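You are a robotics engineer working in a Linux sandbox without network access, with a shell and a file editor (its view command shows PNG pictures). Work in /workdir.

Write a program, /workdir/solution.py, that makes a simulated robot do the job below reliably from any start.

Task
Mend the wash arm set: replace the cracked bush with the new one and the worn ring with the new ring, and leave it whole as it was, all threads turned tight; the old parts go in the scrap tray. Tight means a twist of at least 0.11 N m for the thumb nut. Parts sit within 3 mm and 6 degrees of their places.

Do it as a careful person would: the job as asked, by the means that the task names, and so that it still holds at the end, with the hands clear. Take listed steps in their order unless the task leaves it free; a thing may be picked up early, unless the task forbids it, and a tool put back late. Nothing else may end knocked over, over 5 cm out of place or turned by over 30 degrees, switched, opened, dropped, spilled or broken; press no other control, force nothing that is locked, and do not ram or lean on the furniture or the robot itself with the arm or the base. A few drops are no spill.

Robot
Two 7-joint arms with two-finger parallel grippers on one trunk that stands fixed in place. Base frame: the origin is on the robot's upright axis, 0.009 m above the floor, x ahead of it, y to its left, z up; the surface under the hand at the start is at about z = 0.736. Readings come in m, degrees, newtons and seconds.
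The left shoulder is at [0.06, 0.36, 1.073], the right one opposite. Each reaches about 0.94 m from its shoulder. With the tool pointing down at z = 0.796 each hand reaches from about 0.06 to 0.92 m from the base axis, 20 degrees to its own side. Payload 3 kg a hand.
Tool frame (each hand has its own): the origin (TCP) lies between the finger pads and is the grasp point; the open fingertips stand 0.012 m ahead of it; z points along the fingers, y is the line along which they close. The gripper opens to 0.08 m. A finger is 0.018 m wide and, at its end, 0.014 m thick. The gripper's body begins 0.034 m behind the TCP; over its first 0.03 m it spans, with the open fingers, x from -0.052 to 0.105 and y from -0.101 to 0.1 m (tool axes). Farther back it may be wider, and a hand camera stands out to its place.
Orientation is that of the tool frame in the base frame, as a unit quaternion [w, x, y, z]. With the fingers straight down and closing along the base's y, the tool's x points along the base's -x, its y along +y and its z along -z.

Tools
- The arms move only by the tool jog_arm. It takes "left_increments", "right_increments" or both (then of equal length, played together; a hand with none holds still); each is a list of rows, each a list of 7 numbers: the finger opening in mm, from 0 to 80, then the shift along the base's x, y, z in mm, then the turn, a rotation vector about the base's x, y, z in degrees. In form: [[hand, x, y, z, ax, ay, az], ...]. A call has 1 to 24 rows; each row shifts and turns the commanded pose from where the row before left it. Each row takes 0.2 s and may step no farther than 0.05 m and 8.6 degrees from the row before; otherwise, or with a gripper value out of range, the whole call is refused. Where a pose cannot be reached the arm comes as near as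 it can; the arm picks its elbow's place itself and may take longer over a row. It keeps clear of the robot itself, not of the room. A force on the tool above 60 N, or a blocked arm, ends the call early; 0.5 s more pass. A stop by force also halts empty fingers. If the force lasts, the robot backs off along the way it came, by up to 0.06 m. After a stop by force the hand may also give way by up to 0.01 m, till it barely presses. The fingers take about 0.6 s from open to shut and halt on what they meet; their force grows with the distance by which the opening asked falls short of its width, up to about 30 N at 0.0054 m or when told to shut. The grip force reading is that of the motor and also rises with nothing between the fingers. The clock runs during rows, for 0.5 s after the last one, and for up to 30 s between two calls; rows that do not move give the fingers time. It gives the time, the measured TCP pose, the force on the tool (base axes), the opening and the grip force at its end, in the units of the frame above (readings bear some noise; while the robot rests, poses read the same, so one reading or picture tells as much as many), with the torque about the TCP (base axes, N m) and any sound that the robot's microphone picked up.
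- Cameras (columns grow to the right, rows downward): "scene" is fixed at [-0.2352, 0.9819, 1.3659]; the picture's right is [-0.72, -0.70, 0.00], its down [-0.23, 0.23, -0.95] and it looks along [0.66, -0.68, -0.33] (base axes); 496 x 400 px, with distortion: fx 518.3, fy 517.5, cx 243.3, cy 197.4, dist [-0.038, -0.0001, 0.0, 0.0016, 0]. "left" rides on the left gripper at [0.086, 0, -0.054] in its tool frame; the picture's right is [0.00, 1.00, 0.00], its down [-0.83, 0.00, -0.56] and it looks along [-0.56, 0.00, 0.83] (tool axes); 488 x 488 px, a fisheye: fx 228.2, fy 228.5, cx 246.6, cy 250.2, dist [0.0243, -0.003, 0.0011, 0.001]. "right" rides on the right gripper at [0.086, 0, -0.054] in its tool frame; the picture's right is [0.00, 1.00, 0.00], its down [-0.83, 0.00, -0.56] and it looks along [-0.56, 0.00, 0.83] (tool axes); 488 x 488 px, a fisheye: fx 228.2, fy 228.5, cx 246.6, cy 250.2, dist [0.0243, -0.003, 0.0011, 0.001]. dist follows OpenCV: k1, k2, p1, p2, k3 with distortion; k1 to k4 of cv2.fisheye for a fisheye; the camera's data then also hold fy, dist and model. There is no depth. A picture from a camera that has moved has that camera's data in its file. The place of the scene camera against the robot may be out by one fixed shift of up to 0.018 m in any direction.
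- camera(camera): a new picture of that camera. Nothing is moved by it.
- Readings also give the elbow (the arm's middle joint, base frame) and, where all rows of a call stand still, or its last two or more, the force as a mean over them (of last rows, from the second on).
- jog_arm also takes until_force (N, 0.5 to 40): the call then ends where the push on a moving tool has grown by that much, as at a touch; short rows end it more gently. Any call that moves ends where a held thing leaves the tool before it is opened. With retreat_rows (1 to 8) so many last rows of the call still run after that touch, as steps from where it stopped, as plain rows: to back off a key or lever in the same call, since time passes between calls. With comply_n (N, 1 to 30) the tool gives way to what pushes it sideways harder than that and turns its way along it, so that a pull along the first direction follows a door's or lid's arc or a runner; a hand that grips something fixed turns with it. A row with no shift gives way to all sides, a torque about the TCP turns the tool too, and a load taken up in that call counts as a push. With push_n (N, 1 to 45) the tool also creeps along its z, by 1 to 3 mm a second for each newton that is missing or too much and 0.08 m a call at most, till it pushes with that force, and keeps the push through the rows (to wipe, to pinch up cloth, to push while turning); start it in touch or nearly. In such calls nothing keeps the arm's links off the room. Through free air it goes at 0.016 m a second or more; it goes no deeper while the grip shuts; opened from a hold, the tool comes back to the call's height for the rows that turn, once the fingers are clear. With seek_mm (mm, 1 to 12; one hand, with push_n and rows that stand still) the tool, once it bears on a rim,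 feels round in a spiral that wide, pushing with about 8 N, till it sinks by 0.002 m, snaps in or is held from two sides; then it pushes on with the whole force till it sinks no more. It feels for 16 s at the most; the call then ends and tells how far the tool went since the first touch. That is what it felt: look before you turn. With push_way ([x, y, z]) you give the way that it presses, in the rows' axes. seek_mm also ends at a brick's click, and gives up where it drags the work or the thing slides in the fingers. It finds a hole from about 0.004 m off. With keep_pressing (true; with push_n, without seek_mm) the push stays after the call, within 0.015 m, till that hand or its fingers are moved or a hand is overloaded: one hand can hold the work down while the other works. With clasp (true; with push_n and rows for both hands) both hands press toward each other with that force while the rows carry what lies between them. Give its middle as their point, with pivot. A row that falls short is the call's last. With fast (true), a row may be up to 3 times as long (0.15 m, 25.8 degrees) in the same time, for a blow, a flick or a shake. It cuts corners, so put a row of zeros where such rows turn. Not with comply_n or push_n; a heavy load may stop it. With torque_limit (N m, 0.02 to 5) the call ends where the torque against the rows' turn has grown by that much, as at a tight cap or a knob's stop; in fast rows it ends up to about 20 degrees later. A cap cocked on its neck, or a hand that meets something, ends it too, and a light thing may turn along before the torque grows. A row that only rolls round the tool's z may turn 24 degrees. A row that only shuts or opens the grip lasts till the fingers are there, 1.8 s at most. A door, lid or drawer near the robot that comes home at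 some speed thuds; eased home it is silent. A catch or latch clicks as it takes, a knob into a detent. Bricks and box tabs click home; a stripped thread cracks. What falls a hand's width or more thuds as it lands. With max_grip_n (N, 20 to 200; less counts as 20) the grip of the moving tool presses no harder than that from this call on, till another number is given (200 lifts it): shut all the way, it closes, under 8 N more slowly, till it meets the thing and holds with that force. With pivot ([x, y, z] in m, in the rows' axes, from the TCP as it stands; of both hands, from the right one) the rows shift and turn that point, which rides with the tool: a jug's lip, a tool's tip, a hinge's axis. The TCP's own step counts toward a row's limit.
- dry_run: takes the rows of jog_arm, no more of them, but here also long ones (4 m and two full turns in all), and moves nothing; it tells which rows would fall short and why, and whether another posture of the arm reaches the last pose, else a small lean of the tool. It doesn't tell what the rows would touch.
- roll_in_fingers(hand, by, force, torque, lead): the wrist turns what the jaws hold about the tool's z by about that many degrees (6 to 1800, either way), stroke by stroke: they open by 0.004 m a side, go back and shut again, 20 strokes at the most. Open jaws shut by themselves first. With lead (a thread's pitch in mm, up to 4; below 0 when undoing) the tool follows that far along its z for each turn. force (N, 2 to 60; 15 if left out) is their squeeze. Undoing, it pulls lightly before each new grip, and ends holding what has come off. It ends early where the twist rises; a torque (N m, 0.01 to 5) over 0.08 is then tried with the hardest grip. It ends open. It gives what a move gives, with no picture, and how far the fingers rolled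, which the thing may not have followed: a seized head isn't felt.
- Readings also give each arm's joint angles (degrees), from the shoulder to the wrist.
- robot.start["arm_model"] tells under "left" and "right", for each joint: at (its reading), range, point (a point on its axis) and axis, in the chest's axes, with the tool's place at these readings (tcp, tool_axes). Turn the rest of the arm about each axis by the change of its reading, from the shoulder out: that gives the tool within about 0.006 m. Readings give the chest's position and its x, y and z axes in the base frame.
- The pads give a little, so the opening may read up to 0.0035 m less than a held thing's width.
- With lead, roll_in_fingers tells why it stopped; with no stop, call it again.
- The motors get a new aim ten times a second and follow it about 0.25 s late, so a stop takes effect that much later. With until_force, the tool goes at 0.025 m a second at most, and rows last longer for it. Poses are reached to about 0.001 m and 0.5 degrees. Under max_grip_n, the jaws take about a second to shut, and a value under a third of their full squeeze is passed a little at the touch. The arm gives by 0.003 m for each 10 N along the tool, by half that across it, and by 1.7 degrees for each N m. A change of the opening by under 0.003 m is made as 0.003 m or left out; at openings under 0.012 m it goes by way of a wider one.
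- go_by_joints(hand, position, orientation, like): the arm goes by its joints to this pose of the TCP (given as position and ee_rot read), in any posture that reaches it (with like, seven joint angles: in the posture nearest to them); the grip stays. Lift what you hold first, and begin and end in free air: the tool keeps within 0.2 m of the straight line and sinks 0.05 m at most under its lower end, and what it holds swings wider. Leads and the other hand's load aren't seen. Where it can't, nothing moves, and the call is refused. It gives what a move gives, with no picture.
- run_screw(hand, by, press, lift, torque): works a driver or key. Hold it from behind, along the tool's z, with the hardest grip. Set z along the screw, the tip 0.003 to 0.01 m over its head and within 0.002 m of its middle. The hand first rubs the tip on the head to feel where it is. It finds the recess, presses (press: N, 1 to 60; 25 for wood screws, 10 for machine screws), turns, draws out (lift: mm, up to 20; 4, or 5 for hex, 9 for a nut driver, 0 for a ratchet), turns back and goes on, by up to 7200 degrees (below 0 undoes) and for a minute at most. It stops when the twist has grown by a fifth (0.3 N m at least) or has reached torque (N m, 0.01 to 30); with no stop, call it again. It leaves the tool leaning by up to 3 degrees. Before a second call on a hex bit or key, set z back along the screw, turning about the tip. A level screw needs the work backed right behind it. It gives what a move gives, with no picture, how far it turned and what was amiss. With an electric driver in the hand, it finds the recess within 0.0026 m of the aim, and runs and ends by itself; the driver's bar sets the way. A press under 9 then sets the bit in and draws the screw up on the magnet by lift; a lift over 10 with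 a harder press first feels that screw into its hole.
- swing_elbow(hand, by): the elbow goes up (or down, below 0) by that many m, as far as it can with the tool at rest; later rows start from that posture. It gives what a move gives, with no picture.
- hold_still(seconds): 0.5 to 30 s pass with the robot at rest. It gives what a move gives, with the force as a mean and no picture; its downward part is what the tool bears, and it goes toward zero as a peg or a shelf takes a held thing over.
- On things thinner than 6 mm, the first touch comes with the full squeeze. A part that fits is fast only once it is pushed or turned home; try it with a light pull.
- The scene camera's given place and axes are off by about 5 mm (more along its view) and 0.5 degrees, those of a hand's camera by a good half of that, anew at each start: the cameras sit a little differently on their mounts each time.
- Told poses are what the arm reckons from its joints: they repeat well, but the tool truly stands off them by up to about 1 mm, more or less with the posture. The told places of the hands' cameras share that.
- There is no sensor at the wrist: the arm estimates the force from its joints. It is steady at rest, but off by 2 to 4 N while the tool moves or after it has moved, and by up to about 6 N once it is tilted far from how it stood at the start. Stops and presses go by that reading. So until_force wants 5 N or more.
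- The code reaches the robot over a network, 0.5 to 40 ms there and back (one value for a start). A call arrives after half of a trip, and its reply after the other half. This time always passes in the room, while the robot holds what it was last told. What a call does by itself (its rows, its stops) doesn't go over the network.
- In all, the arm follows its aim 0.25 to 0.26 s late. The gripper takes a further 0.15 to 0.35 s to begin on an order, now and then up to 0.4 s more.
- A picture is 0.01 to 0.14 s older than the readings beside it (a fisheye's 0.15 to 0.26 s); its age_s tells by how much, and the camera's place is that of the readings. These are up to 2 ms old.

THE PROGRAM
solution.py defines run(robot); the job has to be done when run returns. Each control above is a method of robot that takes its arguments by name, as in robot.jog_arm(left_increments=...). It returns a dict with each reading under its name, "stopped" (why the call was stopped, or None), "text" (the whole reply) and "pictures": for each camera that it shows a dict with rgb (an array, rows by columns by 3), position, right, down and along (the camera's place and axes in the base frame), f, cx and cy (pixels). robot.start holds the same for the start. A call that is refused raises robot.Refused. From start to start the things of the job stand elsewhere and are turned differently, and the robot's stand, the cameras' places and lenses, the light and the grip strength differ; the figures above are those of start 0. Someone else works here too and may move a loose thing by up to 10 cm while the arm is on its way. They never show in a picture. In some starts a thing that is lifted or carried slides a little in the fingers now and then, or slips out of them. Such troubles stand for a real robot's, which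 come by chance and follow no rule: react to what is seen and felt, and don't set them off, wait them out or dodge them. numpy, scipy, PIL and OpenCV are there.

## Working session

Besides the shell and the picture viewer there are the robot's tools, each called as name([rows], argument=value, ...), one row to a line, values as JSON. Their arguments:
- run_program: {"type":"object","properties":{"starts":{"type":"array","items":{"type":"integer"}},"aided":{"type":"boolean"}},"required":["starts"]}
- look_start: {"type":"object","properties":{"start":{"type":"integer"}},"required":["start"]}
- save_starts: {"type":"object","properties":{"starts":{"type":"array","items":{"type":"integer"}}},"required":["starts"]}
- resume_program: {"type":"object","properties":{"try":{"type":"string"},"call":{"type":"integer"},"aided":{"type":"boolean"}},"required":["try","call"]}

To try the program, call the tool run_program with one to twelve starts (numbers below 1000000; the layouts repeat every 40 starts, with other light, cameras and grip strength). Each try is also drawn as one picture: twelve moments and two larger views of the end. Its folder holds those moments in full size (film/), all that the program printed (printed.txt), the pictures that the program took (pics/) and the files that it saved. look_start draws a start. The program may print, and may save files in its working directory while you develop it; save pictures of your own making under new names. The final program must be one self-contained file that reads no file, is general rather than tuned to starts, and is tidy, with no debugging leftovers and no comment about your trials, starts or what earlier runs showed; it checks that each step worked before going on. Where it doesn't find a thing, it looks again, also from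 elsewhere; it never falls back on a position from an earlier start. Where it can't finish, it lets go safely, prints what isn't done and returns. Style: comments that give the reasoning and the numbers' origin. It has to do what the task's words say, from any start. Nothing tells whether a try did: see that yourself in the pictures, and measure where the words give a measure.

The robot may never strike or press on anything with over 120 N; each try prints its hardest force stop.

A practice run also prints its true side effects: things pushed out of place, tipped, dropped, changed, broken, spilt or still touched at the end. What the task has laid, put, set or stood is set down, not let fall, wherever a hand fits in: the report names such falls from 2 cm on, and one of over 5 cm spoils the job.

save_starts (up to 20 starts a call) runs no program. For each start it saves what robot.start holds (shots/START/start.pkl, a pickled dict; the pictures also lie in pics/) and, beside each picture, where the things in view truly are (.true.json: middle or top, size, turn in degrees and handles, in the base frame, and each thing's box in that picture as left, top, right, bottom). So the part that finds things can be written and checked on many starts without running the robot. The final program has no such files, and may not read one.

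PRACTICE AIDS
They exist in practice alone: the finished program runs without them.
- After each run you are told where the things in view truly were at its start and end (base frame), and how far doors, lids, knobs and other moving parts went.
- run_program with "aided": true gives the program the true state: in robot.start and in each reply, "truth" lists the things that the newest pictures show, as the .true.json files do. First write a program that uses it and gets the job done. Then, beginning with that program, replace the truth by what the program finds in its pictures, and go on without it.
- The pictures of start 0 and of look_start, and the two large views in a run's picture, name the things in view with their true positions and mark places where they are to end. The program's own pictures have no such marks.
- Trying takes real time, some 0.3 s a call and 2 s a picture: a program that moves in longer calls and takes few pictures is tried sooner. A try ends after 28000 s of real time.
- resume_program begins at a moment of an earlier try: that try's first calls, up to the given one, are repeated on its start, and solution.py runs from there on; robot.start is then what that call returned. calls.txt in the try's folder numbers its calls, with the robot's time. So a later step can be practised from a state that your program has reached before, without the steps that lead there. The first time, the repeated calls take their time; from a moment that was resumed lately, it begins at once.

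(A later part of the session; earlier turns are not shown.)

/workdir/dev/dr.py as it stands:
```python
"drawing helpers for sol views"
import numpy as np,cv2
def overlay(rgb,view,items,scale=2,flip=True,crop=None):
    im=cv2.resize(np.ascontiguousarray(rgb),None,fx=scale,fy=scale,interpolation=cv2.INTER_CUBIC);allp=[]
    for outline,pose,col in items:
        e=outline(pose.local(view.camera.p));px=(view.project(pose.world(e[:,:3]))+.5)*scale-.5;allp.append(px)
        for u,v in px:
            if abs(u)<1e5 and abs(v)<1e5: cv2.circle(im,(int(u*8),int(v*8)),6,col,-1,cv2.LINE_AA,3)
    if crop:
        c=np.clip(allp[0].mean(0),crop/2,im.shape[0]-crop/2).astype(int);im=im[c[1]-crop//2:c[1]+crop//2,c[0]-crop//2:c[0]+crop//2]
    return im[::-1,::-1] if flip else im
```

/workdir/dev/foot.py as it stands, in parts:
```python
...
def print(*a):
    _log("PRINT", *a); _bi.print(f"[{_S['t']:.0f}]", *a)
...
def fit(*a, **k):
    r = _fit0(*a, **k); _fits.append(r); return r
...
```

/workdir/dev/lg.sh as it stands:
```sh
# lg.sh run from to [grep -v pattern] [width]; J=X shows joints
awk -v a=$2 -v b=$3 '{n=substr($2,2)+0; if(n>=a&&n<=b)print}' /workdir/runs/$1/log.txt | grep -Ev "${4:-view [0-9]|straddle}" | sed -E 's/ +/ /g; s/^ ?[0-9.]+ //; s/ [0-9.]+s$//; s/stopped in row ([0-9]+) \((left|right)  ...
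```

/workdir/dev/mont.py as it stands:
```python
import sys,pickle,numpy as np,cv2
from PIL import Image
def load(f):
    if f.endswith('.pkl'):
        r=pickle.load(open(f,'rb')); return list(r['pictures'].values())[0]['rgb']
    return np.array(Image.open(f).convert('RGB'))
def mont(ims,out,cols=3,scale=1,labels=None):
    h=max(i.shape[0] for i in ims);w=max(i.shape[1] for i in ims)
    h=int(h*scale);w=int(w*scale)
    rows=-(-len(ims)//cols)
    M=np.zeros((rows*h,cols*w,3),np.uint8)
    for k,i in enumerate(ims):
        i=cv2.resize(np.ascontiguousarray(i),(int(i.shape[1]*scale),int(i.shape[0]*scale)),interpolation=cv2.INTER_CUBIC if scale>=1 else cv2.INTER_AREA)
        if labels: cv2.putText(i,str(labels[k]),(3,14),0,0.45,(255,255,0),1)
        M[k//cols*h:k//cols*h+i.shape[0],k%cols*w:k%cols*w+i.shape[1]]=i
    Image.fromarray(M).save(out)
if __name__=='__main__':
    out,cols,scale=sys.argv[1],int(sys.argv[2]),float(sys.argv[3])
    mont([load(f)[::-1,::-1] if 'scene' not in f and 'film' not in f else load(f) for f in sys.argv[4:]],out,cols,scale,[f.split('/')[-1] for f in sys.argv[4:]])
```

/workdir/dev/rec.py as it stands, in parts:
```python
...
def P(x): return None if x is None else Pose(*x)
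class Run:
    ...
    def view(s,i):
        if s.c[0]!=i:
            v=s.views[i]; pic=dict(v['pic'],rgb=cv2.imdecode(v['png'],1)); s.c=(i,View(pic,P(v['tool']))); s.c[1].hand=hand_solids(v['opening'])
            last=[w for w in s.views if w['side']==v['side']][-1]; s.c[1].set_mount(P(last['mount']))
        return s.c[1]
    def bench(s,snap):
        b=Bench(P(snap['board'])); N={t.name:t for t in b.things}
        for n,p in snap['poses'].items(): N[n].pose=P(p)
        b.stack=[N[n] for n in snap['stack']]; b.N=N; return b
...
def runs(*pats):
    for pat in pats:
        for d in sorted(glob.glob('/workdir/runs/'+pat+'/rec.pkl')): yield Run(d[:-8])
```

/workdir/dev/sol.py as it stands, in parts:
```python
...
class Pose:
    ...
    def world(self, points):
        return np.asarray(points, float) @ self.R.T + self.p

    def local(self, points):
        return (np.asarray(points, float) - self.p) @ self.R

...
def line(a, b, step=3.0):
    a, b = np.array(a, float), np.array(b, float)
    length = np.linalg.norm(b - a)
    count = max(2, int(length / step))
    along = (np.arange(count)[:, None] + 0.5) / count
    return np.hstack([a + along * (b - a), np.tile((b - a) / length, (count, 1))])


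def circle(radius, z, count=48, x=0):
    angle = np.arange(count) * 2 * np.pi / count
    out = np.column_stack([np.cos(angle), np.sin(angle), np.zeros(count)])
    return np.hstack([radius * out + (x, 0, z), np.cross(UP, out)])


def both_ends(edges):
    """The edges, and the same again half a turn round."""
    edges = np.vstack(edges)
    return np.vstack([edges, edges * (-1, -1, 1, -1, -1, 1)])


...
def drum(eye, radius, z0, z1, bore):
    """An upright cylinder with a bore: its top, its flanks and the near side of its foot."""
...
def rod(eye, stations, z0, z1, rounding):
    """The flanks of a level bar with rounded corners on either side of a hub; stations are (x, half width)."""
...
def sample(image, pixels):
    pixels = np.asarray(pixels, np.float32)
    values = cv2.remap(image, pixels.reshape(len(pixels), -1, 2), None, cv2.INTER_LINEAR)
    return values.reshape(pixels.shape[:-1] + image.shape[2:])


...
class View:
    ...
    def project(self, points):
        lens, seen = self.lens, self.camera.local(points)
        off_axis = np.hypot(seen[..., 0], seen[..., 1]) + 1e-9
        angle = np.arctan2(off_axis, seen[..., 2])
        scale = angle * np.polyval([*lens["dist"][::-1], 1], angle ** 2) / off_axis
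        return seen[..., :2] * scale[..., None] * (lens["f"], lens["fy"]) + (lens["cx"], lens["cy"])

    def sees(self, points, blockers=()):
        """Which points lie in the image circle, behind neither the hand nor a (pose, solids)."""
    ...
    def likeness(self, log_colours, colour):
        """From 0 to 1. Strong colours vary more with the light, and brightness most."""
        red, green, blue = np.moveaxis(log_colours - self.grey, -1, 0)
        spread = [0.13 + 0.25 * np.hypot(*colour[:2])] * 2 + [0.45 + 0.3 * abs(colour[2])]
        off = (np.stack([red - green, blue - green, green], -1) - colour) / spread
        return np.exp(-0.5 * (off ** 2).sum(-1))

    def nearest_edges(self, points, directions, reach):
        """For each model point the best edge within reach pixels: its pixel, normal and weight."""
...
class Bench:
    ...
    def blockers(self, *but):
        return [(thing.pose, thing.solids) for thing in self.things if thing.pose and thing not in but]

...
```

View /tmp/a.png

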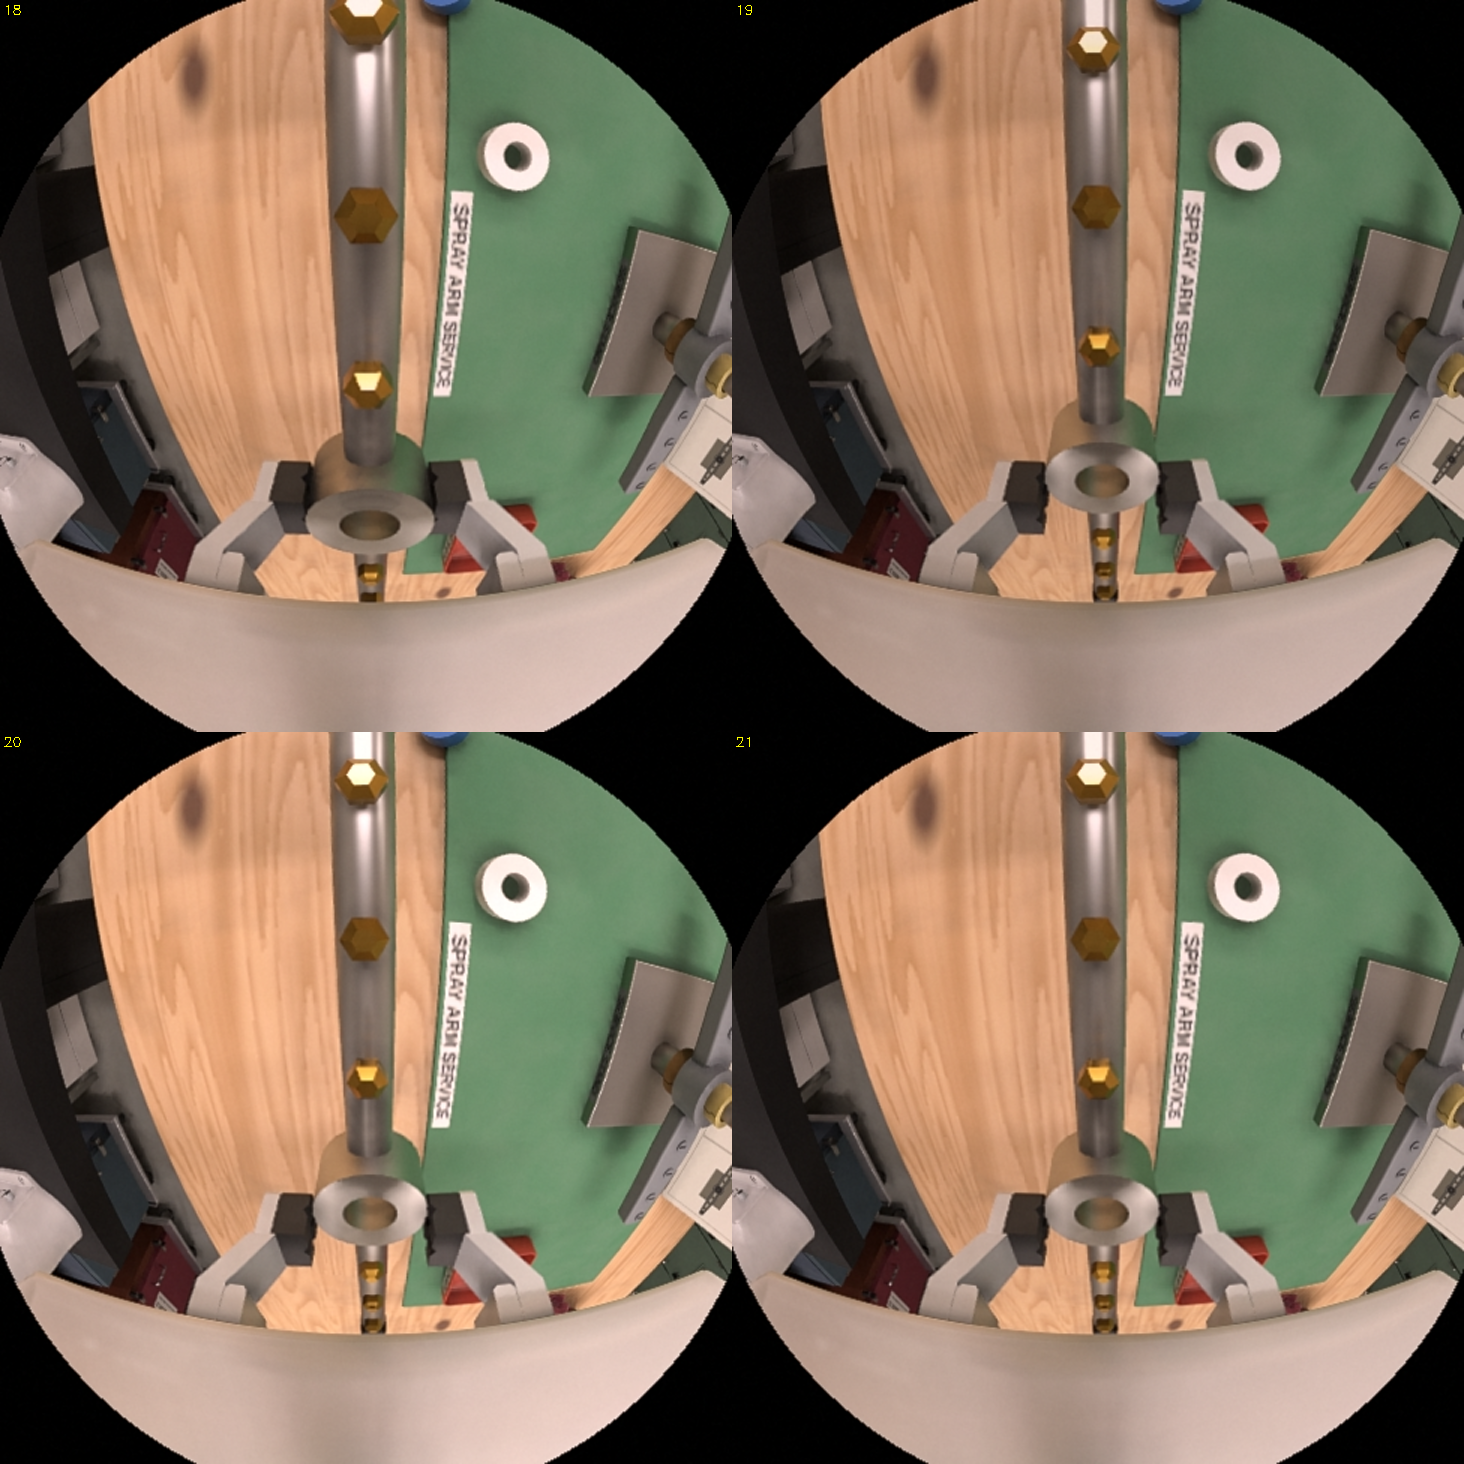

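```bash
cd /workdir && sh dev/lg.sh 015_start4 352 412 "straddle|see stand v[0-9]+ g7|view [0-9]" 170
```

```text
#352 l 1 [ 2.7 -2.3 0.1 0 0 0 ] -> [779.1 196.5 923.8] o 28.8 F [-0.2 1.5 -1.4] 
#353 see new ring v80 g10 s 0.64 vis 0.99 [779.9 195. 906.9] err [ 0.8 -0.6 -0.1] tilt 3.8/3
#353 see stand v80 g1 s 0.79 vis 0.75 [778.7 196.3 757.7] err [ 0.7 -0.7 1.2] yaw -0.4
#353 see stand v80 g1 s 0.79 vis 0.76 [778.7 196.3 757.7] err [ 0.7 -0.7 1.2] yaw -0.4
#353 > lay_down left left 0
#353 > carry_to left 12
#355 l 6 [-101.3 111.7 0 0 0 45. ] -> [678.1 308. 923.3] o 28.8 F [ 1. 1.3 -1.3] 
#356 see new ring v81 g10 s 0.58 vis 0.99 [679. 307.3 906.8] err [ 0.6 -0.5 0.8] tilt 3.5/3
#356 see thumb nut v81 g1 s 0.82 vis 1.00 [723.3 444. 757.5] err [ 0.3 -1. 0.5] tilt 0.2/0
#356 see steel rinse arm v81 g1 s 0.31 vis 0.98 [657.6 161.9 757. ] err [ 0.6 -0.1 0 ] yaw 0.1
#356 see steel rinse arm v81 g7 s 0.31 vis 0.98 [657.6 161.9 757. ] err [ 0.6 -0.1 0 ] yaw 0.1
#356 > set_down left 12
#357 l 5 [ 0 0 -134.2 0.1 0.1 0 ] -> [679. 307.9 790.4] o 28.8 F [ 0.3 3.8 -0.6] 
#358 l 2 [ -0.1 0 -23. 0.1 0.1 0 ] {uf: 7} -> [678.7 307.8 774. ] o 28.8 F [ 0.3 1. -0.2] STOP2 force on the tool changed by as much as was asked 
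#359 l 1 [0 0 0 0 0 0.] -> [678.6 307.9 774. ] o 41.7 F [ 0.2 0.9 -0.1] 
#360 l 4 [ 0 0 149.7 0 0 0 ] -> [677.4 308.2 923.7] o 41.7 F [ 1.7 2.2 -1.6] 
#361 see new ring v82 g1 s 0.81 vis 1.00 [679.1 307.4 757.6] err [ 0.1 -0.6 0.6] tilt 0.8/0
#361 > lay_ready steel rinse arm
#361 > pick_up steel rinse arm left 0
#361 > dig_out steel rinse arm
#361 > lay_aside grey wash arm
#361 > pick_up grey wash arm left 0
#361 > reach_for grey wash arm
#363 l 6 [ 88.3 -44.6 0 0.1 0 -48.4] -> [766.4 264.1 924. ] o 57.9 F [ 1.2 1.3 -1. ] 
#364 see stand v83 g1 s 0.69 vis 0.75 [778.6 196.2 757.7] err [ 0.6 -0.8 1.2] yaw -0.2
#364 see new ring v83 g1 s 0.82 vis 1.00 [679.2 307.1 757.6] err [ 0.3 -0.8 0.6] tilt 0.6/0
#364 see grey wash arm v83 g5 s 0.63 vis 0.83 [779. 195.7 813.5] err [0 -0.3 0.5] yaw -0.1
#364 > descend left 10
#365 l 4 [ -0.4 0.1 -85.5 0 0 0.3] -> [765.8 263.5 838.5] o 57.9 F [ 0.3 0.2 -1.5] 
#366 l 1 [ 0 0 -10 0 0 0.] {uf: 7} -> [766.4 263.4 828.4] o 57.9 F [ 0.2 1.5 -0.4] 
#367 l 1 [0 0 0 0 0 0.] -> [766.3 263.9 828.4] o 37.5 F [-0.2 1.7 -1.1] 
#367 > lift left
#368 l 4 [ 0 0 68. 0 0 -0.] {uf: 12} -> [765.7 263.9 869.5] o 0.0 F [ 1. 2.3 -0.5] STOP3 held thing left the tool; the commanded pose is now the measured one 
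#368 PRINT Trying again: the grey wash arm slipped out of the fingers.
#368 > recover grey wash arm
#369 l 1 [0 0 0 0 0 0.] -> [765.8 263.9 869.5] o 49.5 F [ 0.2 2.4 -1.7] 
#370 l 2 [ 0 0 54.2 0 0 0 ] -> [765.1 263.8 922.9] o 49.5 F [1.6 0.1 0.5] 
#371 see stand v84 g1 s 0.69 vis 0.69 [778.8 196.4 757.7] err [ 0.8 -0.6 1.2] yaw -0.3
#372 l 2 [ 13.1 -67.6 0.1 0 0 3.1] -> [778.7 196.6 923.8] o 49.5 F [ 0.5 2.4 -1.3] 
#373 see stand v85 g1 s 0.80 vis 0.66 [778.5 196.5 757.7] err [ 0.5 -0.5 1.2] yaw -0.4
#373 see grey wash arm v85 g70 s 0.58 vis 0.86 [778.6 196.2 812.4] err [ 0.6 -0.8 -0.6] yaw -0.3
#373 > pick_up grey wash arm left 0
#373 > reach_for grey wash arm
#375 l 2 [-10.8 68.3 0 0 0 -5.4] -> [767.8 264.5 923.6] o 57.6 F [-0.1 1.5 -1.3] 
#376 see stand v86 g1 s 0.70 vis 0.75 [778.5 196.7 757.7] err [ 0.5 -0.3 1.2] yaw -0.3
#376 see new ring v86 g1 s 0.83 vis 1.00 [679.2 307.5 757.5] err [ 0.3 -0.4 0.5] tilt 0.8/0
#376 see grey wash arm v86 g5 s 0.60 vis 0.83 [778.5 196.4 813.2] err [ 0.5 -0.6 0.2] yaw -0.0
#376 > descend left 10
#377 l 4 [ -0.2 0.1 -85.5 0 0 0.2] -> [768.3 264.9 838.5] o 57.6 F [ 1.6 2. -0.4] 
#378 l 1 [ -0.1 0 -10 0 0 0 ] {uf: 7} -> [768.2 264.7 828.4] o 57.6 F [0.7 3.1 0.9] 
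#379 l 1 [0 0 0 0 0 0.] -> [768.2 264.8 828.4] o 37.5 F [1.2 3.1 0.5] 
#379 > lift left
#380 l 4 [ 0 0 68. 0 0 -0.] {uf: 12} -> [768.1 264.9 895.9] o 37.5 F [ 0.6 1.5 -3.1] 
#381 l 1 [ 0 0 27.5 0 0 0 ] -> [768. 264.3 923. ] o 37.5 F [ 1. 1.1 -4.8] 
#381 > lay_down left left 0
#381 > carry_to left 12
#383 l 6 [-243.9 -53.8 0.1 0 0 5.1] -> [524.3 211. 923.4] o 37.5 F [ 1.7 0.5 -1.7] 
#384 see grey wash arm v87 g10 s 0.45 vis 0.34 [540.5 145.2 908.6] err [-0.4 1.1 0.6] yaw 0.2 tilt 0.6/0
#384 see stand v87 g1 s 0.57 vis 0.84 [777.7 196.6 757.7] err [-0.3 -0.4 1.2] yaw -0.2
#384 see steel rinse arm v87 g1 s 0.51 vis 0.85 [657.3 162.3 758.3] err [0.3 0.3 1.3] yaw 0.3
#384 see steel rinse arm v87 g7 s 0.51 vis 0.85 [657.3 162.3 758.3] err [0.3 0.3 1.3] yaw 0.3
#384 see new ring v87 g1 s 0.82 vis 1.00 [679.5 307.4 757.6] err [ 0.4 -0.7 0.6] tilt 1.1/0
#384 > set_down left 12
#385 l 5 [ 0 0 -142.6 0 0 0 ] -> [524.3 210.4 781.1] o 37.5 F [-0.2 1.6 -2. ] 
#386 l 2 [ 0 0.1 -22.2 0 0 0 ] {uf: 7} -> [525.2 210.6 766.2] o 37.5 F [ 0.6 1.4 -0.9] STOP2 force on the tool changed by as much as was asked 
#387 l 1 [0 0 0 0 0 0.] -> [525.2 210.6 766.2] o 50.4 F [ 0.4 1.8 -1.6] 
#388 l 4 [ 0 0 157.5 0 0 0 ] -> [524.6 210.4 923.4] o 50.4 F [ 1.8 2.3 -0.6] 
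#389 see grey wash arm v88 g1 s 0.56 vis 0.98 [542. 142.8 751.4] err [0 -0.2 0.4] yaw -0.6
#389 see grey wash arm v88 g7 s 0.56 vis 0.98 [542. 142.8 751.4] err [0 -0.2 0.4] yaw -0.6
#389 > lay_ready steel rinse arm
#389 > pick_up steel rinse arm left 0
#390 l 10 [-124.1 319.3 134.1 0 0 75.9] -> [ 401.3 529. 1057.3] o 50.4 F [ 1.1 2.9 -0.8] 
#392 r 18 [ 257.6 691.8 -133.9 0 0 104.2] -> [656.8 162.4 923.7] o 56.1 F [-0.5 -1. -0.1] 
#393 see stand v89 g1 s 0.75 vis 0.89 [779.6 195.4 757.7] err [ 1.6 -1.6 1.2] yaw -0.3
#393 see grey wash arm v89 g1 s 0.76 vis 0.92 [543.3 142.3 751.9] err [ 1.3 -0.7 0.9] yaw -0.3
#393 see new ring v89 g1 s 0.84 vis 1.00 [680.7 306.3 757.6] err [ 1.7 -1.8 0.6] tilt 0.7/0
#393 see steel rinse arm v89 g1 s 0.41 vis 0.99 [658.4 161.3 757.5] err [ 1.4 -0.7 0.5] yaw -0.1
#393 see steel rinse arm v89 g7 s 0.41 vis 0.99 [658.3 161.3 757.5] err [ 1.3 -0.7 0.5] yaw -0.1
#393 see steel rinse arm v89 g1 s 0.40 vis 0.99 [658.4 161.3 757.7] err [ 1.4 -0.7 0.7] yaw -0.1
#393 PRINT Trying again: the way to the steel rinse arm has changed.
#393 > recover steel rinse arm
#394 r 1 [0 0 0 0 0 0.] -> [656.5 161.4 924.6] o 56.1 F [-0.7 0.8 -0.5] 
#395 r 1 [0 0 0.9 0.1 0 0 ] -> [656.5 161.2 925.1] o 56.1 F [ 0.4 -0.7 -0.4] 
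#396 see stand v90 g1 s 0.77 vis 0.89 [778.8 195.3 757.7] err [ 0.8 -1.7 1.2] yaw -0.2
#396 see steel rinse arm v90 g1 s 0.38 vis 0.99 [657.4 161. 757.4] err [ 0.4 -1. 0.4] yaw -0.0
#396 see steel rinse arm v90 g7 s 0.38 vis 0.99 [657.3 161. 757.4] err [ 0.3 -1. 0.4] yaw -0.0
#396 > pick_up steel rinse arm left 0
#397 r 18 [-257.3 -691.9 133.1 0.1 0 -104.1] -> [ 398.7 -529.3 1057.9] o 56.1 F [ 0.5 0.5 -0.5] 
#399 l 12 [ 257.1 -368.9 -133.9 0 0 -76. ] -> [656.3 163. 923.9] o 56.4 F [0.5 1.6 0.3] 
#400 see stand v91 g1 s 0.66 vis 0.91 [778.3 196.4 757.7] err [ 0.3 -0.6 1.2] yaw -0.0
#400 see grey wash arm v91 g1 s 0.71 vis 0.99 [542.6 143.3 751.7] err [0.6 0.3 0.7] yaw -0.2
#400 see new ring v91 g1 s 0.82 vis 1.00 [679.3 307.2 757.6] err [ 0.3 -0.8 0.6] tilt 0.2/0
#400 see steel rinse arm v91 g1 s 0.37 vis 0.99 [657.6 162. 757.3] err [ 0.6 0 0.3] yaw 0.4
#400 see steel rinse arm v91 g7 s 0.37 vis 0.99 [657.6 161.9 757.3] err [ 0.6 -0.1 0.3] yaw 0.4
#400 see steel rinse arm v91 g1 s 0.36 vis 0.99 [657.7 161.9 757.7] err [ 0.7 -0.1 0.7] yaw 0.4
#400 PRINT Trying again: the way to the steel rinse arm has changed.
#400 > recover steel rinse arm
#401 l 1 [0 0 0 0 0 0.] -> [657.1 161.2 922.8] o 56.4 F [-0.7 2.2 -1.6] 
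#402 l 1 [ 0 0 0 0 0 -0.] -> [657.1 161.3 922.9] o 56.4 F [-0.6 2.3 -1.5] 
#403 see stand v92 g1 s 0.64 vis 0.92 [778.2 196.4 757.7] err [ 0.2 -0.6 1.2] yaw -0.1
#403 see steel rinse arm v92 g1 s 0.36 vis 0.99 [657.6 161.9 757.1] err [ 0.6 -0.1 0.1] yaw 0.4
#403 see steel rinse arm v92 g7 s 0.37 vis 0.99 [657.6 161.9 757.1] err [ 0.6 -0.1 0.1] yaw 0.4
#403 > pick_up steel rinse arm left 0
#404 l 12 [-257.2 368.7 134.1 0 0 75.9] -> [ 400.1 529.6 1058.1] o 56.4 F [ 1.9 0.5 -0.4] 
#406 r 18 [ 257.7 691.8 -134. 0 0 104.4] -> [655.8 161.5 924.7] o 56.1 F [ 0 -2.4 0.3] 
#407 see stand v93 g1 s 0.77 vis 0.89 [779.2 195.6 757.7] err [ 1.2 -1.4 1.2] yaw -0.3
#407 see grey wash arm v93 g1 s 0.75 vis 0.93 [543.1 142.5 752. ] err [ 1.1 -0.5 1. ] yaw -0.3
#407 see new ring v93 g1 s 0.84 vis 1.00 [680.4 306.3 757.6] err [ 1.4 -1.8 0.6] tilt 0.6/0
#407 see steel rinse arm v93 g1 s 0.42 vis 0.99 [657.9 161.3 757.1] err [ 0.9 -0.7 0.1] yaw -0.1
#407 see steel rinse arm v93 g7 s 0.42 vis 0.99 [657.9 161.3 757.1] err [ 0.9 -0.7 0.1] yaw -0.1
#407 see steel rinse arm v93 g1 s 0.40 vis 0.99 [658. 161.4 757.7] err [ 1. -0.6 0.7] yaw -0.1
#407 PRINT Trying again: the way to the steel rinse arm has changed.
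#407 > recover steel rinse arm
#408 r 1 [0 0 0 0 0 0.] -> [656.3 161.3 925. ] o 56.1 F [-1.1 -1. -0.8] 
#409 r 1 [ 0 0 1.1 0 0 0 ] -> [656.5 161.4 925.8] o 56.1 F [-0.1 -1. 0 ] 
#410 see stand v94 g1 s 0.77 vis 0.89 [779. 195.5 757.7] err [ 1. -1.5 1.2] yaw -0.2
#410 see steel rinse arm v94 g1 s 0.38 vis 0.99 [657.9 161.3 757.6] err [ 0.9 -0.7 0.6] yaw -0.2
#410 see steel rinse arm v94 g7 s 0.38 vis 0.99 [657.9 161.3 757.6] err [ 0.9 -0.7 0.6] yaw -0.2
#410 > pick_up steel rinse arm left 0
#412 r 1 [ 0.6 -0.5 -1.4 0 0 -0.6] -> [657. 160.3 924.4] o 56.1 F [ 1. -0.7 0.2] 
```

```bash
cd /workdir && grep -h "until_force': 6" runs/01[2345]_*/log.txt | sed -E 's/ +/ /g' | cut -c1-170 | awk 'NR<=14'; grep -B1 -A6 "until_force': 6" runs/015_start28/log.txt | sed -E 's/ +/ /g' | cut -c1-170 | head -12; cat dev/o6.py
```

```text
 95.1 #40 jog_ l 1 [0. 0. 5. 0.2 0.3 0. ] {'until_force': 6} -> [770.7 30.8 886.9] o 35.2 F [-2.1 0.3 0.3] M [0.08, -0.23, 0.04] stopped in row 1 (left hand): the force o
 104.9 #45 jog_ l 1 [ 0. 0. 5. -0.2 -0.2 0. ] {'until_force': 6} -> [771.1 31.1 893. ] o 34.4 F [-1.4 -1.5 -1. ] M [0.11, -0.13, -0.06] 
 97.2 #41 jog_ l 1 [ 0. 0. 5. -0.2 -0.3 -0. ] {'until_force': 6} -> [683.1 137.4 888.2] o 34.3 F [ 4.1 0.6 -1.9] M [0.05, 0.02, 0.1] stopped in row 1 (left hand): the for
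 107.3 #47 jog_ l 1 [ 0. 0. 5. -0.2 -0.4 -0. ] {'until_force': 6} -> [682.5 136.2 894. ] o 35.0 F [-1.3 1.1 -2. ] M [0.02, -0.13, -0.08] 
 88.1 #42 jog_ l 1 [ 0. 0. 5. -0.1 -0.1 0. ] {'until_force': 6} -> [787.9 193.2 900.8] o 34.5 F [-0.9 -0.5 -2. ] M [0.29, 0.01, -0.2] stopped in row 1 (left hand): the fo
 96.8 #47 jog_ l 1 [ 0. 0. 5. -0. -0.1 0. ] {'until_force': 6} -> [788.1 193.1 907.5] o 34.8 F [-0.4 0. -0.6] M [0.17, 0.07, -0.41] 
 87.4 #42 jog_ l 1 [ 0. 0. 5. -0.1 -0.1 -0. ] {'until_force': 6} -> [770.4 30.2 886.6] o 35.2 F [-1.3 -2.2 -0.9] M [0.29, -0.09, -0.03] stopped in row 1 (left hand): the 
 96.5 #47 jog_ l 1 [ 0. 0. 5. 0.1 0.1 -0. ] {'until_force': 6} -> [771.1 30.6 892.6] o 34.4 F [ 0.4 -0.4 -0.6] M [0.08, 0.14, -0.1] 
 89.7 #42 jog_ l 1 [ 0. 0. 5. 0.1 0.1 -0. ] {'until_force': 6} -> [683. 135.9 887.8] o 34.3 F [-3. -0.2 -2.7] M [0.12, -0.14, -0.02] stopped in row 1 (left hand): the for
 98.8 #47 jog_ l 1 [ 0. 0. 5. 0.1 0.1 -0. ] {'until_force': 6} -> [683.2 136.2 893.7] o 35.0 F [-0.9 0.6 -2.2] M [0.1, -0.16, -0.09] 
 87.3 #42 jog_ l 1 [0. 0. 5. 0. 0. 0.] {'until_force': 6} -> [706.1 71. 897.7] o 34.7 F [ 0.7 1.3 -1.3] M [-0.2, 0.09, 0.03] stopped in row 1 (left hand): the force on th
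 96.2 #47 jog_ l 1 [ 0. 0. 5. -0. -0. -0.] {'until_force': 6} -> [706.3 71.1 903.9] o 35.0 F [ 1.8 2.6 -0.3] M [-0.17, 0.1, -0.08] 
 81.7 #39 jog_ l 1 [0. 0. 5. 0.1 0.1 0. ] {'until_force': 6} -> [737.3 143.6 901.4] o 34.5 F [-1.5 -0.2 0.3] M [0.08, -0.17, -0.01] stopped in row 1 (left hand): the forc
 91.7 #45 jog_ l 1 [0. 0. 5. 0. 0. 0.] {'until_force': 6} -> [737.6 144.5 902.4] o 35.0 F [-1. 0.8 -1.4] M [-0.09, -0.17, 0.09] stopped in row 1 (left hand): the force on
 101.0 #34 jog_ l 13 [ 0. 0. 0.9 -7.8 2.2 263.9] -> [832. 146.7 898.9] o 34.8 F [ 4.5 -2.3 -1. ] M [0.59, 0.17, -0.13] J [16 63 -2 45 1 71 77] {'head pan, tilt': [1.1, 44
 102.1 #35 jog_ l 1 [ 0. 0. 5. -0. -0.1 -0. ] {'until_force': 6} -> [831.9 146.7 898.9] o 34.8 F [ 7.2 -2.3 -1.8] M [0.46, 0.03, -0.17] stopped in row 1 (left hand): the 
 102.8 #36 jog_ l 1 [ 0. 0. -2. 0. 0.1 0. ] -> [832. 146.7 898.9] o 34.8 F [ 1.4 -1.3 2.7] M [0.49, 0.06, -0.13] J [16 63 -2 45 1 71 77] {'head pan, tilt': [1.1, 44.3]}
 106.6 #37 jog_ l 13 [ 0. 0. 0. 7.6 -1.8 -263.9] -> [833. 147.9 897.3] o 47.8 F [-0.5 -0.5 -0.3] M [0.17, -0.02, -0.13] J [ 2 66 31 46 -29 72 -179] {'head pan, tilt': [1.
 106.6 #37 > straddle_nut -202.40713435779048
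 106.6 #38 view 13 left
 106.6 #38 see stand v13 g1 s 0.78 vis 0.49 [833.3 146.5 753.4] err [ 1.3 -2.5 -0.1] yaw 0.4 tilt 0.0/0 0.01s
 106.6 #38 see thumb nut v13 g1 s 0.55 vis 1.00 [833.1 146.7 881.2] err [ 1.1 -2.3 0.2] tilt 0.0/0 0.01s
 110.6 #39 jog_ l 13 [ 0. 0. 0.9 -7.6 1.8 263.9] -> [832.2 147.1 898.1] o 34.3 F [ 3. -2.3 -0.6] M [0.55, 0.25, -0.11] J [16 63 -2 45 1 71 77] {'head pan, tilt': [1.1, 44
 111.3 #40 jog_ l 1 [ 0. 0. 5. -0.1 -0.1 -0. ] {'until_force': 6} -> [831.9 147. 898.2] o 34.3 F [ 3.9 -3.1 -5.9] M [0.53, 0.18, -0.12] J [16 63 -2 45 1 71 77] {'head pan
 111.3 #40 > lift left
 112.0 #41 jog_ l 1 [ 0. 0. 1. -0.8 -0.3 -0. ] {'until_force': 12} -> [831.2 146.7 898.3] o 34.3 F [ 5.3 -2.8 -6.5] M [0.56, 0.53, -0.18] J [16 62 -1 47 1 70 77] {'head p
"re-fit things from truth+noise in recorded views: score and error stats"
import sys
from rec import *
rng=np.random.default_rng(0);R={}
for r in runs(sys.argv[1]):
    for i,v in enumerate(r.views):
        if not v['snap'] or i<5: continue
        b=r.bench(v['snap'])
        for th in b.things:
            if not any(n in th.name for n in sys.argv[2:]): continue
            tp=r.truth(i,th)
            if tp is None or th in b.stack or any(th.name==h[0] for h in v['snap']['held'].values()): continue
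            vw=r.view(i)
            if vw.sees(tp.world(th.patch),b.blockers(th,*b.stack)).mean()<.8: continue
            old=th.pose;th.pose=tp.nudged([*rng.normal(0,1.5,2),0,0,0,0]);f=b.find(vw,th,130);th.pose=old
            R.setdefault(th.name,[]).append((f.score,apart(f.pose.p,tp.p),f.doubt) if f else (0,0,1))
            if not f or apart(f.pose.p,tp.p)>1.5*f.doubt: print(r.name,i,th.name,np.array(R[th.name][-1]))
for n,a in R.items():
    a=np.array(a);print(n,len(a),'score',np.percentile(a[:,0],[2,10,50]),'err/doubt',np.percentile(a[:,1]/a[:,2],[50,90,100]))
```

```bash
cd /workdir/dev && cat > o9.py <<'E'
"match/likeness/visible stats of true finds, by thing and caller"
import sys
from rec import *
R={}
for r in runs(*sys.argv[1:]):
    done=set()
    for o in r.ops:
        if not o['result'] or not o['snap'] or o['view']<5 or (o['view'],o['thing']) in done: continue
        done.add((o['view'],o['thing']))
        b=r.bench(o['snap']);th=b.N[o['thing']];vw=r.view(o['view']);bl=b.blockers(th)
        pose,match,vis=fit([vw],th.outline,P(o['result']),o['play'],th.solids,bl)
        patch=pose.world(th.patch);patch=patch[vw.sees(patch,bl)]
        lk=vw.likeness(sample(vw.log,vw.project(patch)),th.colour).mean() if len(patch) else 0
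        R.setdefault((th.name,o['caller']),[]).append((match,lk,vis,f"{r.name}:{o['view']}"))
for k in sorted(R):
    a=np.array([x[:3] for x in R[k]]);print(k,len(a),'m',np.percentile(a[:,0],[0,10,50]),R[k][a[:,0].argmin()][3],'l',np.percentile(a[:,1],[0,10,50]),R[k][a[:,1].argmin()][3],'v',a[:,2].min().round(2))
E
python3 o9.py '014*' '015*'
```

```text
('cracked bush', 'check_hold') 42 m [0.66 0.73 0.79] 015_start0:31 l [0.44 0.58 0.79] 015_start9:55 v 0.99
('cracked bush', 'find') 48 m [0.84 0.87 0.91] 015_start34:67 l [0.71 0.83 0.94] 015_start4:58 v 0.66
('cracked bush', 'locate_on_spindle') 9 m [0.75 0.78 0.81] 015_start34:26 l [0.64 0.64 0.79] 015_start6:33 v 0.71
('grey wash arm', 'check_hold') 46 m [0.5  0.52 0.64] 015_start4:43 l [0.56 0.7  0.75] 015_start0:28 v 0.3
('grey wash arm', 'find') 58 m [0.58 0.62 0.7 ] 015_start4:99 l [0.77 0.86 0.94] 015_start9:66 v 0.83
('grey wash arm', 'locate_on_spindle') 30 m [0.63 0.65 0.68] 015_start4:85 l [0.82 0.87 0.89] 015_start12:34 v 0.79
('new bush', 'check_hold') 13 m [0.71 0.78 0.81] 015_start9:59 l [0.67 0.67 0.82] 015_start6:54 v 1.0
('new bush', 'find') 80 m [0.76 0.81 0.87] 015_start4:39 l [0.55 0.73 0.91] 015_start12:34 v 0.71
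('new bush', 'locate_on_spindle') 8 m [0.76 0.77 0.86] 015_start34:36 l [0.8  0.83 0.91] 015_start5:36 v 0.72
('new ring', 'check_hold') 21 m [0.66 0.71 0.8 ] 015_start12:56 l [0.29 0.45 0.49] 015_start9:63 v 0.96
('new ring', 'find') 102 m [0.64 0.84 0.9 ] 015_start34:37 l [0.51 0.7  0.89] 015_start4:71 v 0.71
('new ring', 'locate_on_spindle') 10 m [0.74 0.76 0.79] 015_start10:75 l [0.58 0.58 0.73] 015_start4:73 v 0.83
('scrap tray', 'find') 45 m [0.51 0.68 0.84] 015_start5:31 l [0.32 0.44 0.56] 015_start12:32 v 0.84
('stand', 'find') 519 m [0.61 0.86 0.96] 015_start4:99 l [0.45 0.63 0.75] 015_start4:84 v 0.36
('stand', 'settled') 88 m [0.89 0.92 0.95] 014_start4:16 l [0.52 0.6  0.72] 014_start4:15 v 0.42
('steel rinse arm', 'check_hold') 43 m [0.54 0.55 0.59] 015_start34:48 l [0.2  0.31 0.38] 015_start4:97 v 0.67
('steel rinse arm', 'find') 109 m [0.45 0.5  0.59] 015_start4:81 l [0.39 0.56 0.73] 015_start4:96 v 0.81
('steel rinse arm', 'locate_on_spindle') 33 m [0.53 0.56 0.6 ] 015_start12:81 l [0.36 0.48 0.59] 015_start9:93 v 0.48
('thumb nut', 'check_hold') 26 m [0.55 0.62 0.72] 015_start28:17 l [0.51 0.62 0.79] 015_start5:15 v 0.99
('thumb nut', 'find') 72 m [0.69 0.81 0.87] 015_start34:29 l [0.63 0.72 0.9 ] 015_start12:68 v 0.68
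('thumb nut', 'locate_on_spindle') 220 m [0.67 0.71 0.75] 015_start28:12 l [0.57 0.65 0.76] 015_start5:61 v 1.0
('worn ring', 'check_hold') 37 m [0.65 0.75 0.79] 015_start12:32 l [0.29 0.55 0.63] 015_start6:21 v 0.97
('worn ring', 'find') 57 m [0.73 0.84 0.89] 015_start4:112 l [0.77 0.85 0.95] 015_start12:33 v 0.61
('worn ring', 'locate_on_spindle') 9 m [0.73 0.74 0.78] 015_start6:20 l [0.88 0.92 0.94] 015_start5:20 v 0.84
```

```bash
cd /workdir/dev && cat cols.py | head -20; cat > o10.py <<'E'
import sys
from rec import *
C={};G={}
for r in runs(*sys.argv[1:]):
    done=set()
    for o in r.ops:
        if not o['result'] or not o['snap'] or o['view']<5 or (o['view'],o['thing']) in done: continue
        done.add((o['view'],o['thing']))
        b=r.bench(o['snap']);th=b.N[o['thing']];vw=r.view(o['view']);bl=b.blockers(th);pose=P(o['result'])
        patch=pose.world(th.patch);patch=patch[vw.sees(patch,bl)]
        if len(patch):
            red,g,blue=(sample(vw.log,vw.project(patch))-vw.grey).T
            C.setdefault((th.name,o['caller']=='check_hold'),[]).append(np.column_stack([red-g,blue-g,g]))
        if 'rinse' in th.name:
            eye=pose.local(vw.camera.p)
            groups=dict(end=both_ends([line((139.5, -5, 16), (139.5, 5, 16), 1)]),noz=both_ends([circle(4.9, 16.5, 12, x) for x in (45, 78, 111)]),tube=rod(eye, [(20, 6.5), (128, 6.5)], 3.5, 16.5, 6.5),cap=rod(eye, [(131, 7.5), (139, 7.5)], 2.5, 17.5, 3),top=circle(18,22),bore=circle(9,22,24),rest=drum(eye,18,0,22,9)[72:])
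            for k,e in groups.items():
                if not len(e): continue
                s=vw.sees(pose.world(e[:,:3]),[*bl,(pose,th.solids)])
                if s.sum()>2:
                    w=pose.world(e[s,:3]);px,n,st=vw.nearest_edges(w,e[s,3:]@pose.R.T,2);miss=((vw.project(w)-px)*n).sum(1)
                    G.setdefault((k,o['caller']),[]).append((s.sum(),np.mean(st*np.exp(-miss**2)),st.mean()))
for k in sorted(C):
    a=np.vstack(C[k]);th=[t for t in Bench(None).things if t.name==k[0]][0];print(k,th.colour,np.median(a,0),np.percentile(a,84,0)/2-np.percentile(a,16,0)/2)
for k in sorted(G): a=np.array(G[k]);print(k,len(a),a.mean(0),np.percentile(a[:,1],10).round(2))
E
python3 o10.py '015*'
```

```text
"colour statistics at true poses"
import sys,collections
from rec import *
C=collections.defaultdict(list)
for r in runs(*sys.argv[1:]):
    for i,v in enumerate(r.views):
        if not v['snap']: continue
        b=r.bench(v['snap']);vw=r.view(i)
        for th in b.things:
            tp=r.truth(i,th)
            if tp is None or tp.true_tilt>3 or (th in b.stack and b.stack[-1] is not th): continue
            pt=tp.world(th.patch);s=vw.sees(pt,b.blockers(th))
            if s.mean()>.5:
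                lc=sample(vw.log,vw.project(pt[s]));c=lc-vw.grey;c=np.column_stack([c[:,0]-c[:,1],c[:,2]-c[:,1],c[:,1]]);C[th.name].append([*np.median(c,0),vw.likeness(lc,th.colour).mean()])
for n,c in C.items(): print(f'{n:16s}',len(c),*[np.percentile(c,[2,50,98],axis=0)[:,k] for k in range(4)])
('cracked bush', False) (0.24, -0.5, -0.1) [ 0.25 -0.48 -0.09] [0.05 0.07 0.16]
('cracked bush', True) (0.24, -0.5, -0.1) [ 0.29 -0.43 -0.41] [0.03 0.07 0.23]
('grey wash arm', False) (-0.03, 0.03, -0.15) [-0.02  0.02 -0.05] [0.02 0.03 0.13]
('grey wash arm', True) (-0.03, 0.03, -0.15) [-0.02  0.02 -0.43] [0.03 0.03 0.21]
('new bush', False) (0, 0, 0.4) [ 0.   -0.02  0.44] [0.02 0.03 0.11]
('new bush', True) (0, 0, 0.4) [ 0.02 -0.04  0.18] [0.02 0.02 0.31]
('new ring', False) (-0.38, 0.35, -0.15) [-0.33  0.38 -0.12] [0.1  0.07 0.1 ]
('new ring', True) (-0.38, 0.35, -0.15) [-0.24  0.39 -0.54] [0.11 0.12 0.16]
('scrap tray', False) (0.85, -0.2, -0.7) [ 0.67 -0.16 -0.63] [0.24 0.18 0.51]
('stand', False) (0.02, -0.06, 0.1) [ 0.02 -0.04  0.28] [0.03 0.04 0.28]
('steel rinse arm', False) (0.18, -0.8, -0.35) [ 0.19 -0.87 -0.3 ] [0.07 0.24 0.31]
('steel rinse arm', True) (0.18, -0.8, -0.35) [ 0.26 -1.17 -0.59] [0.07 0.28 0.43]
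('thumb nut', False) (0.02, 0, -0.85) [ 0.02 -0.02 -1.14] [0.03 0.04 0.37]
('thumb nut', True) (0.02, 0, -0.85) [ 0.02 -0.03 -1.25] [0.03 0.03 0.23]
('worn ring', False) (0.09, -0.4, 0.15) [ 0.09 -0.4   0.17] [0.04 0.06 0.13]
('worn ring', True) (0.09, -0.4, 0.15) [ 0.1  -0.4  -0.27] [0.02 0.06 0.17]
('bore', 'check_hold') 43 [24.    0.47  1.  ] 0.31
('bore', 'find') 109 [23.96  0.46  0.99] 0.31
('bore', 'locate_on_spindle') 25 [19.12  0.52  0.99] 0.45
('cap', 'find') 109 [7.29 0.61 0.97] 0.33
('cap', 'locate_on_spindle') 33 [7.61 0.78 0.99] 0.69
('end', 'find') 109 [17.72  0.79  0.98] 0.58
('end', 'locate_on_spindle') 33 [13.03  0.6   0.97] 0.16
('noz', 'check_hold') 43 [48.02  0.34  0.68] 0.29
('noz', 'find') 109 [70.61  0.58  0.9 ] 0.41
('noz', 'locate_on_spindle') 33 [69.    0.51  0.89] 0.44
('rest', 'check_hold') 43 [39.53  0.58  0.78] 0.52
('rest', 'find') 109 [41.28  0.59  0.81] 0.48
('rest', 'locate_on_spindle') 33 [38.03  0.62  0.82] 0.47
('top', 'check_hold') 43 [48.    0.75  0.95] 0.65
('top', 'find') 109 [47.91  0.87  0.99] 0.78
('top', 'locate_on_spindle') 33 [31.42  0.75  0.96] 0.35
('tube', 'check_hold') 43 [73.63  0.69  0.92] 0.63
('tube', 'find') 109 [102.73   0.47   0.7 ] 0.3
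('tube', 'locate_on_spindle') 33 [96.94  0.56  0.92] 0.51
```

```bash
cd /workdir/dev && cat > o11.py <<'E'
import sys
from rec import *
G={}
for r in runs(*sys.argv[1:]):
    done=set()
    for o in r.ops:
        if not o['result'] or not o['snap'] or o['view']<5 or (o['view'],o['thing']) in done or o['thing'] in('stand','scrap tray'): continue
        done.add((o['view'],o['thing']))
        b=r.bench(o['snap']);th=b.N[o['thing']];vw=r.view(o['view']);bl=b.blockers(th);pose=P(o['result'])
        base=4 if 'nut' in th.name else 9
        row=[]
        for d in (-1,-.5,0,.5,1):
            e=circle(base+d,th.height,24);s=vw.sees(pose.world(e[:,:3]),bl)
            if s.sum()<12: break
            w=pose.world(e[s,:3]);px,n,st=vw.nearest_edges(w,e[s,3:]@pose.R.T,2);miss=((vw.project(w)-px)*n).sum(1);row.append(np.mean(st*np.exp(-miss**2)))
        else: G.setdefault((th.name,o['caller']),[]).append(row)
for k in sorted(G): a=np.array(G[k]);print(k,len(a),a.mean(0))
E
python3 o11.py '015*'
```

```text
('cracked bush', 'check_hold') 42 [0.25 0.25 0.6  0.6  0.22]
('cracked bush', 'find') 48 [0.44 0.77 0.94 0.7  0.33]
('cracked bush', 'locate_on_spindle') 5 [0.36 0.22 0.39 0.72 0.76]
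('grey wash arm', 'find') 58 [0.95 0.8  0.52 0.27 0.11]
('grey wash arm', 'locate_on_spindle') 30 [0.44 0.59 0.58 0.39 0.2 ]
('new bush', 'check_hold') 13 [0.15 0.25 0.69 0.63 0.15]
('new bush', 'find') 80 [0.66 0.86 0.81 0.51 0.24]
('new bush', 'locate_on_spindle') 4 [0.16 0.32 0.66 0.76 0.54]
('new ring', 'check_hold') 21 [0.15 0.31 0.74 0.78 0.3 ]
('new ring', 'find') 102 [0.53 0.8  0.91 0.69 0.35]
('new ring', 'locate_on_spindle') 10 [0.14 0.18 0.49 0.74 0.39]
('steel rinse arm', 'check_hold') 43 [0.59 0.82 0.47 0.16 0.06]
('steel rinse arm', 'find') 109 [0.89 0.75 0.46 0.21 0.08]
('steel rinse arm', 'locate_on_spindle') 25 [0.55 0.8  0.52 0.15 0.02]
('thumb nut', 'check_hold') 26 [0.08 0.36 0.88 0.7  0.22]
('thumb nut', 'find') 72 [0.67 0.89 0.89 0.61 0.31]
('thumb nut', 'locate_on_spindle') 184 [0.08 0.38 0.89 0.68 0.2 ]
('worn ring', 'check_hold') 37 [0.11 0.25 0.64 0.67 0.27]
('worn ring', 'find') 57 [0.54 0.84 0.92 0.66 0.32]
('worn ring', 'locate_on_spindle') 9 [0.16 0.19 0.5  0.75 0.4 ]
```

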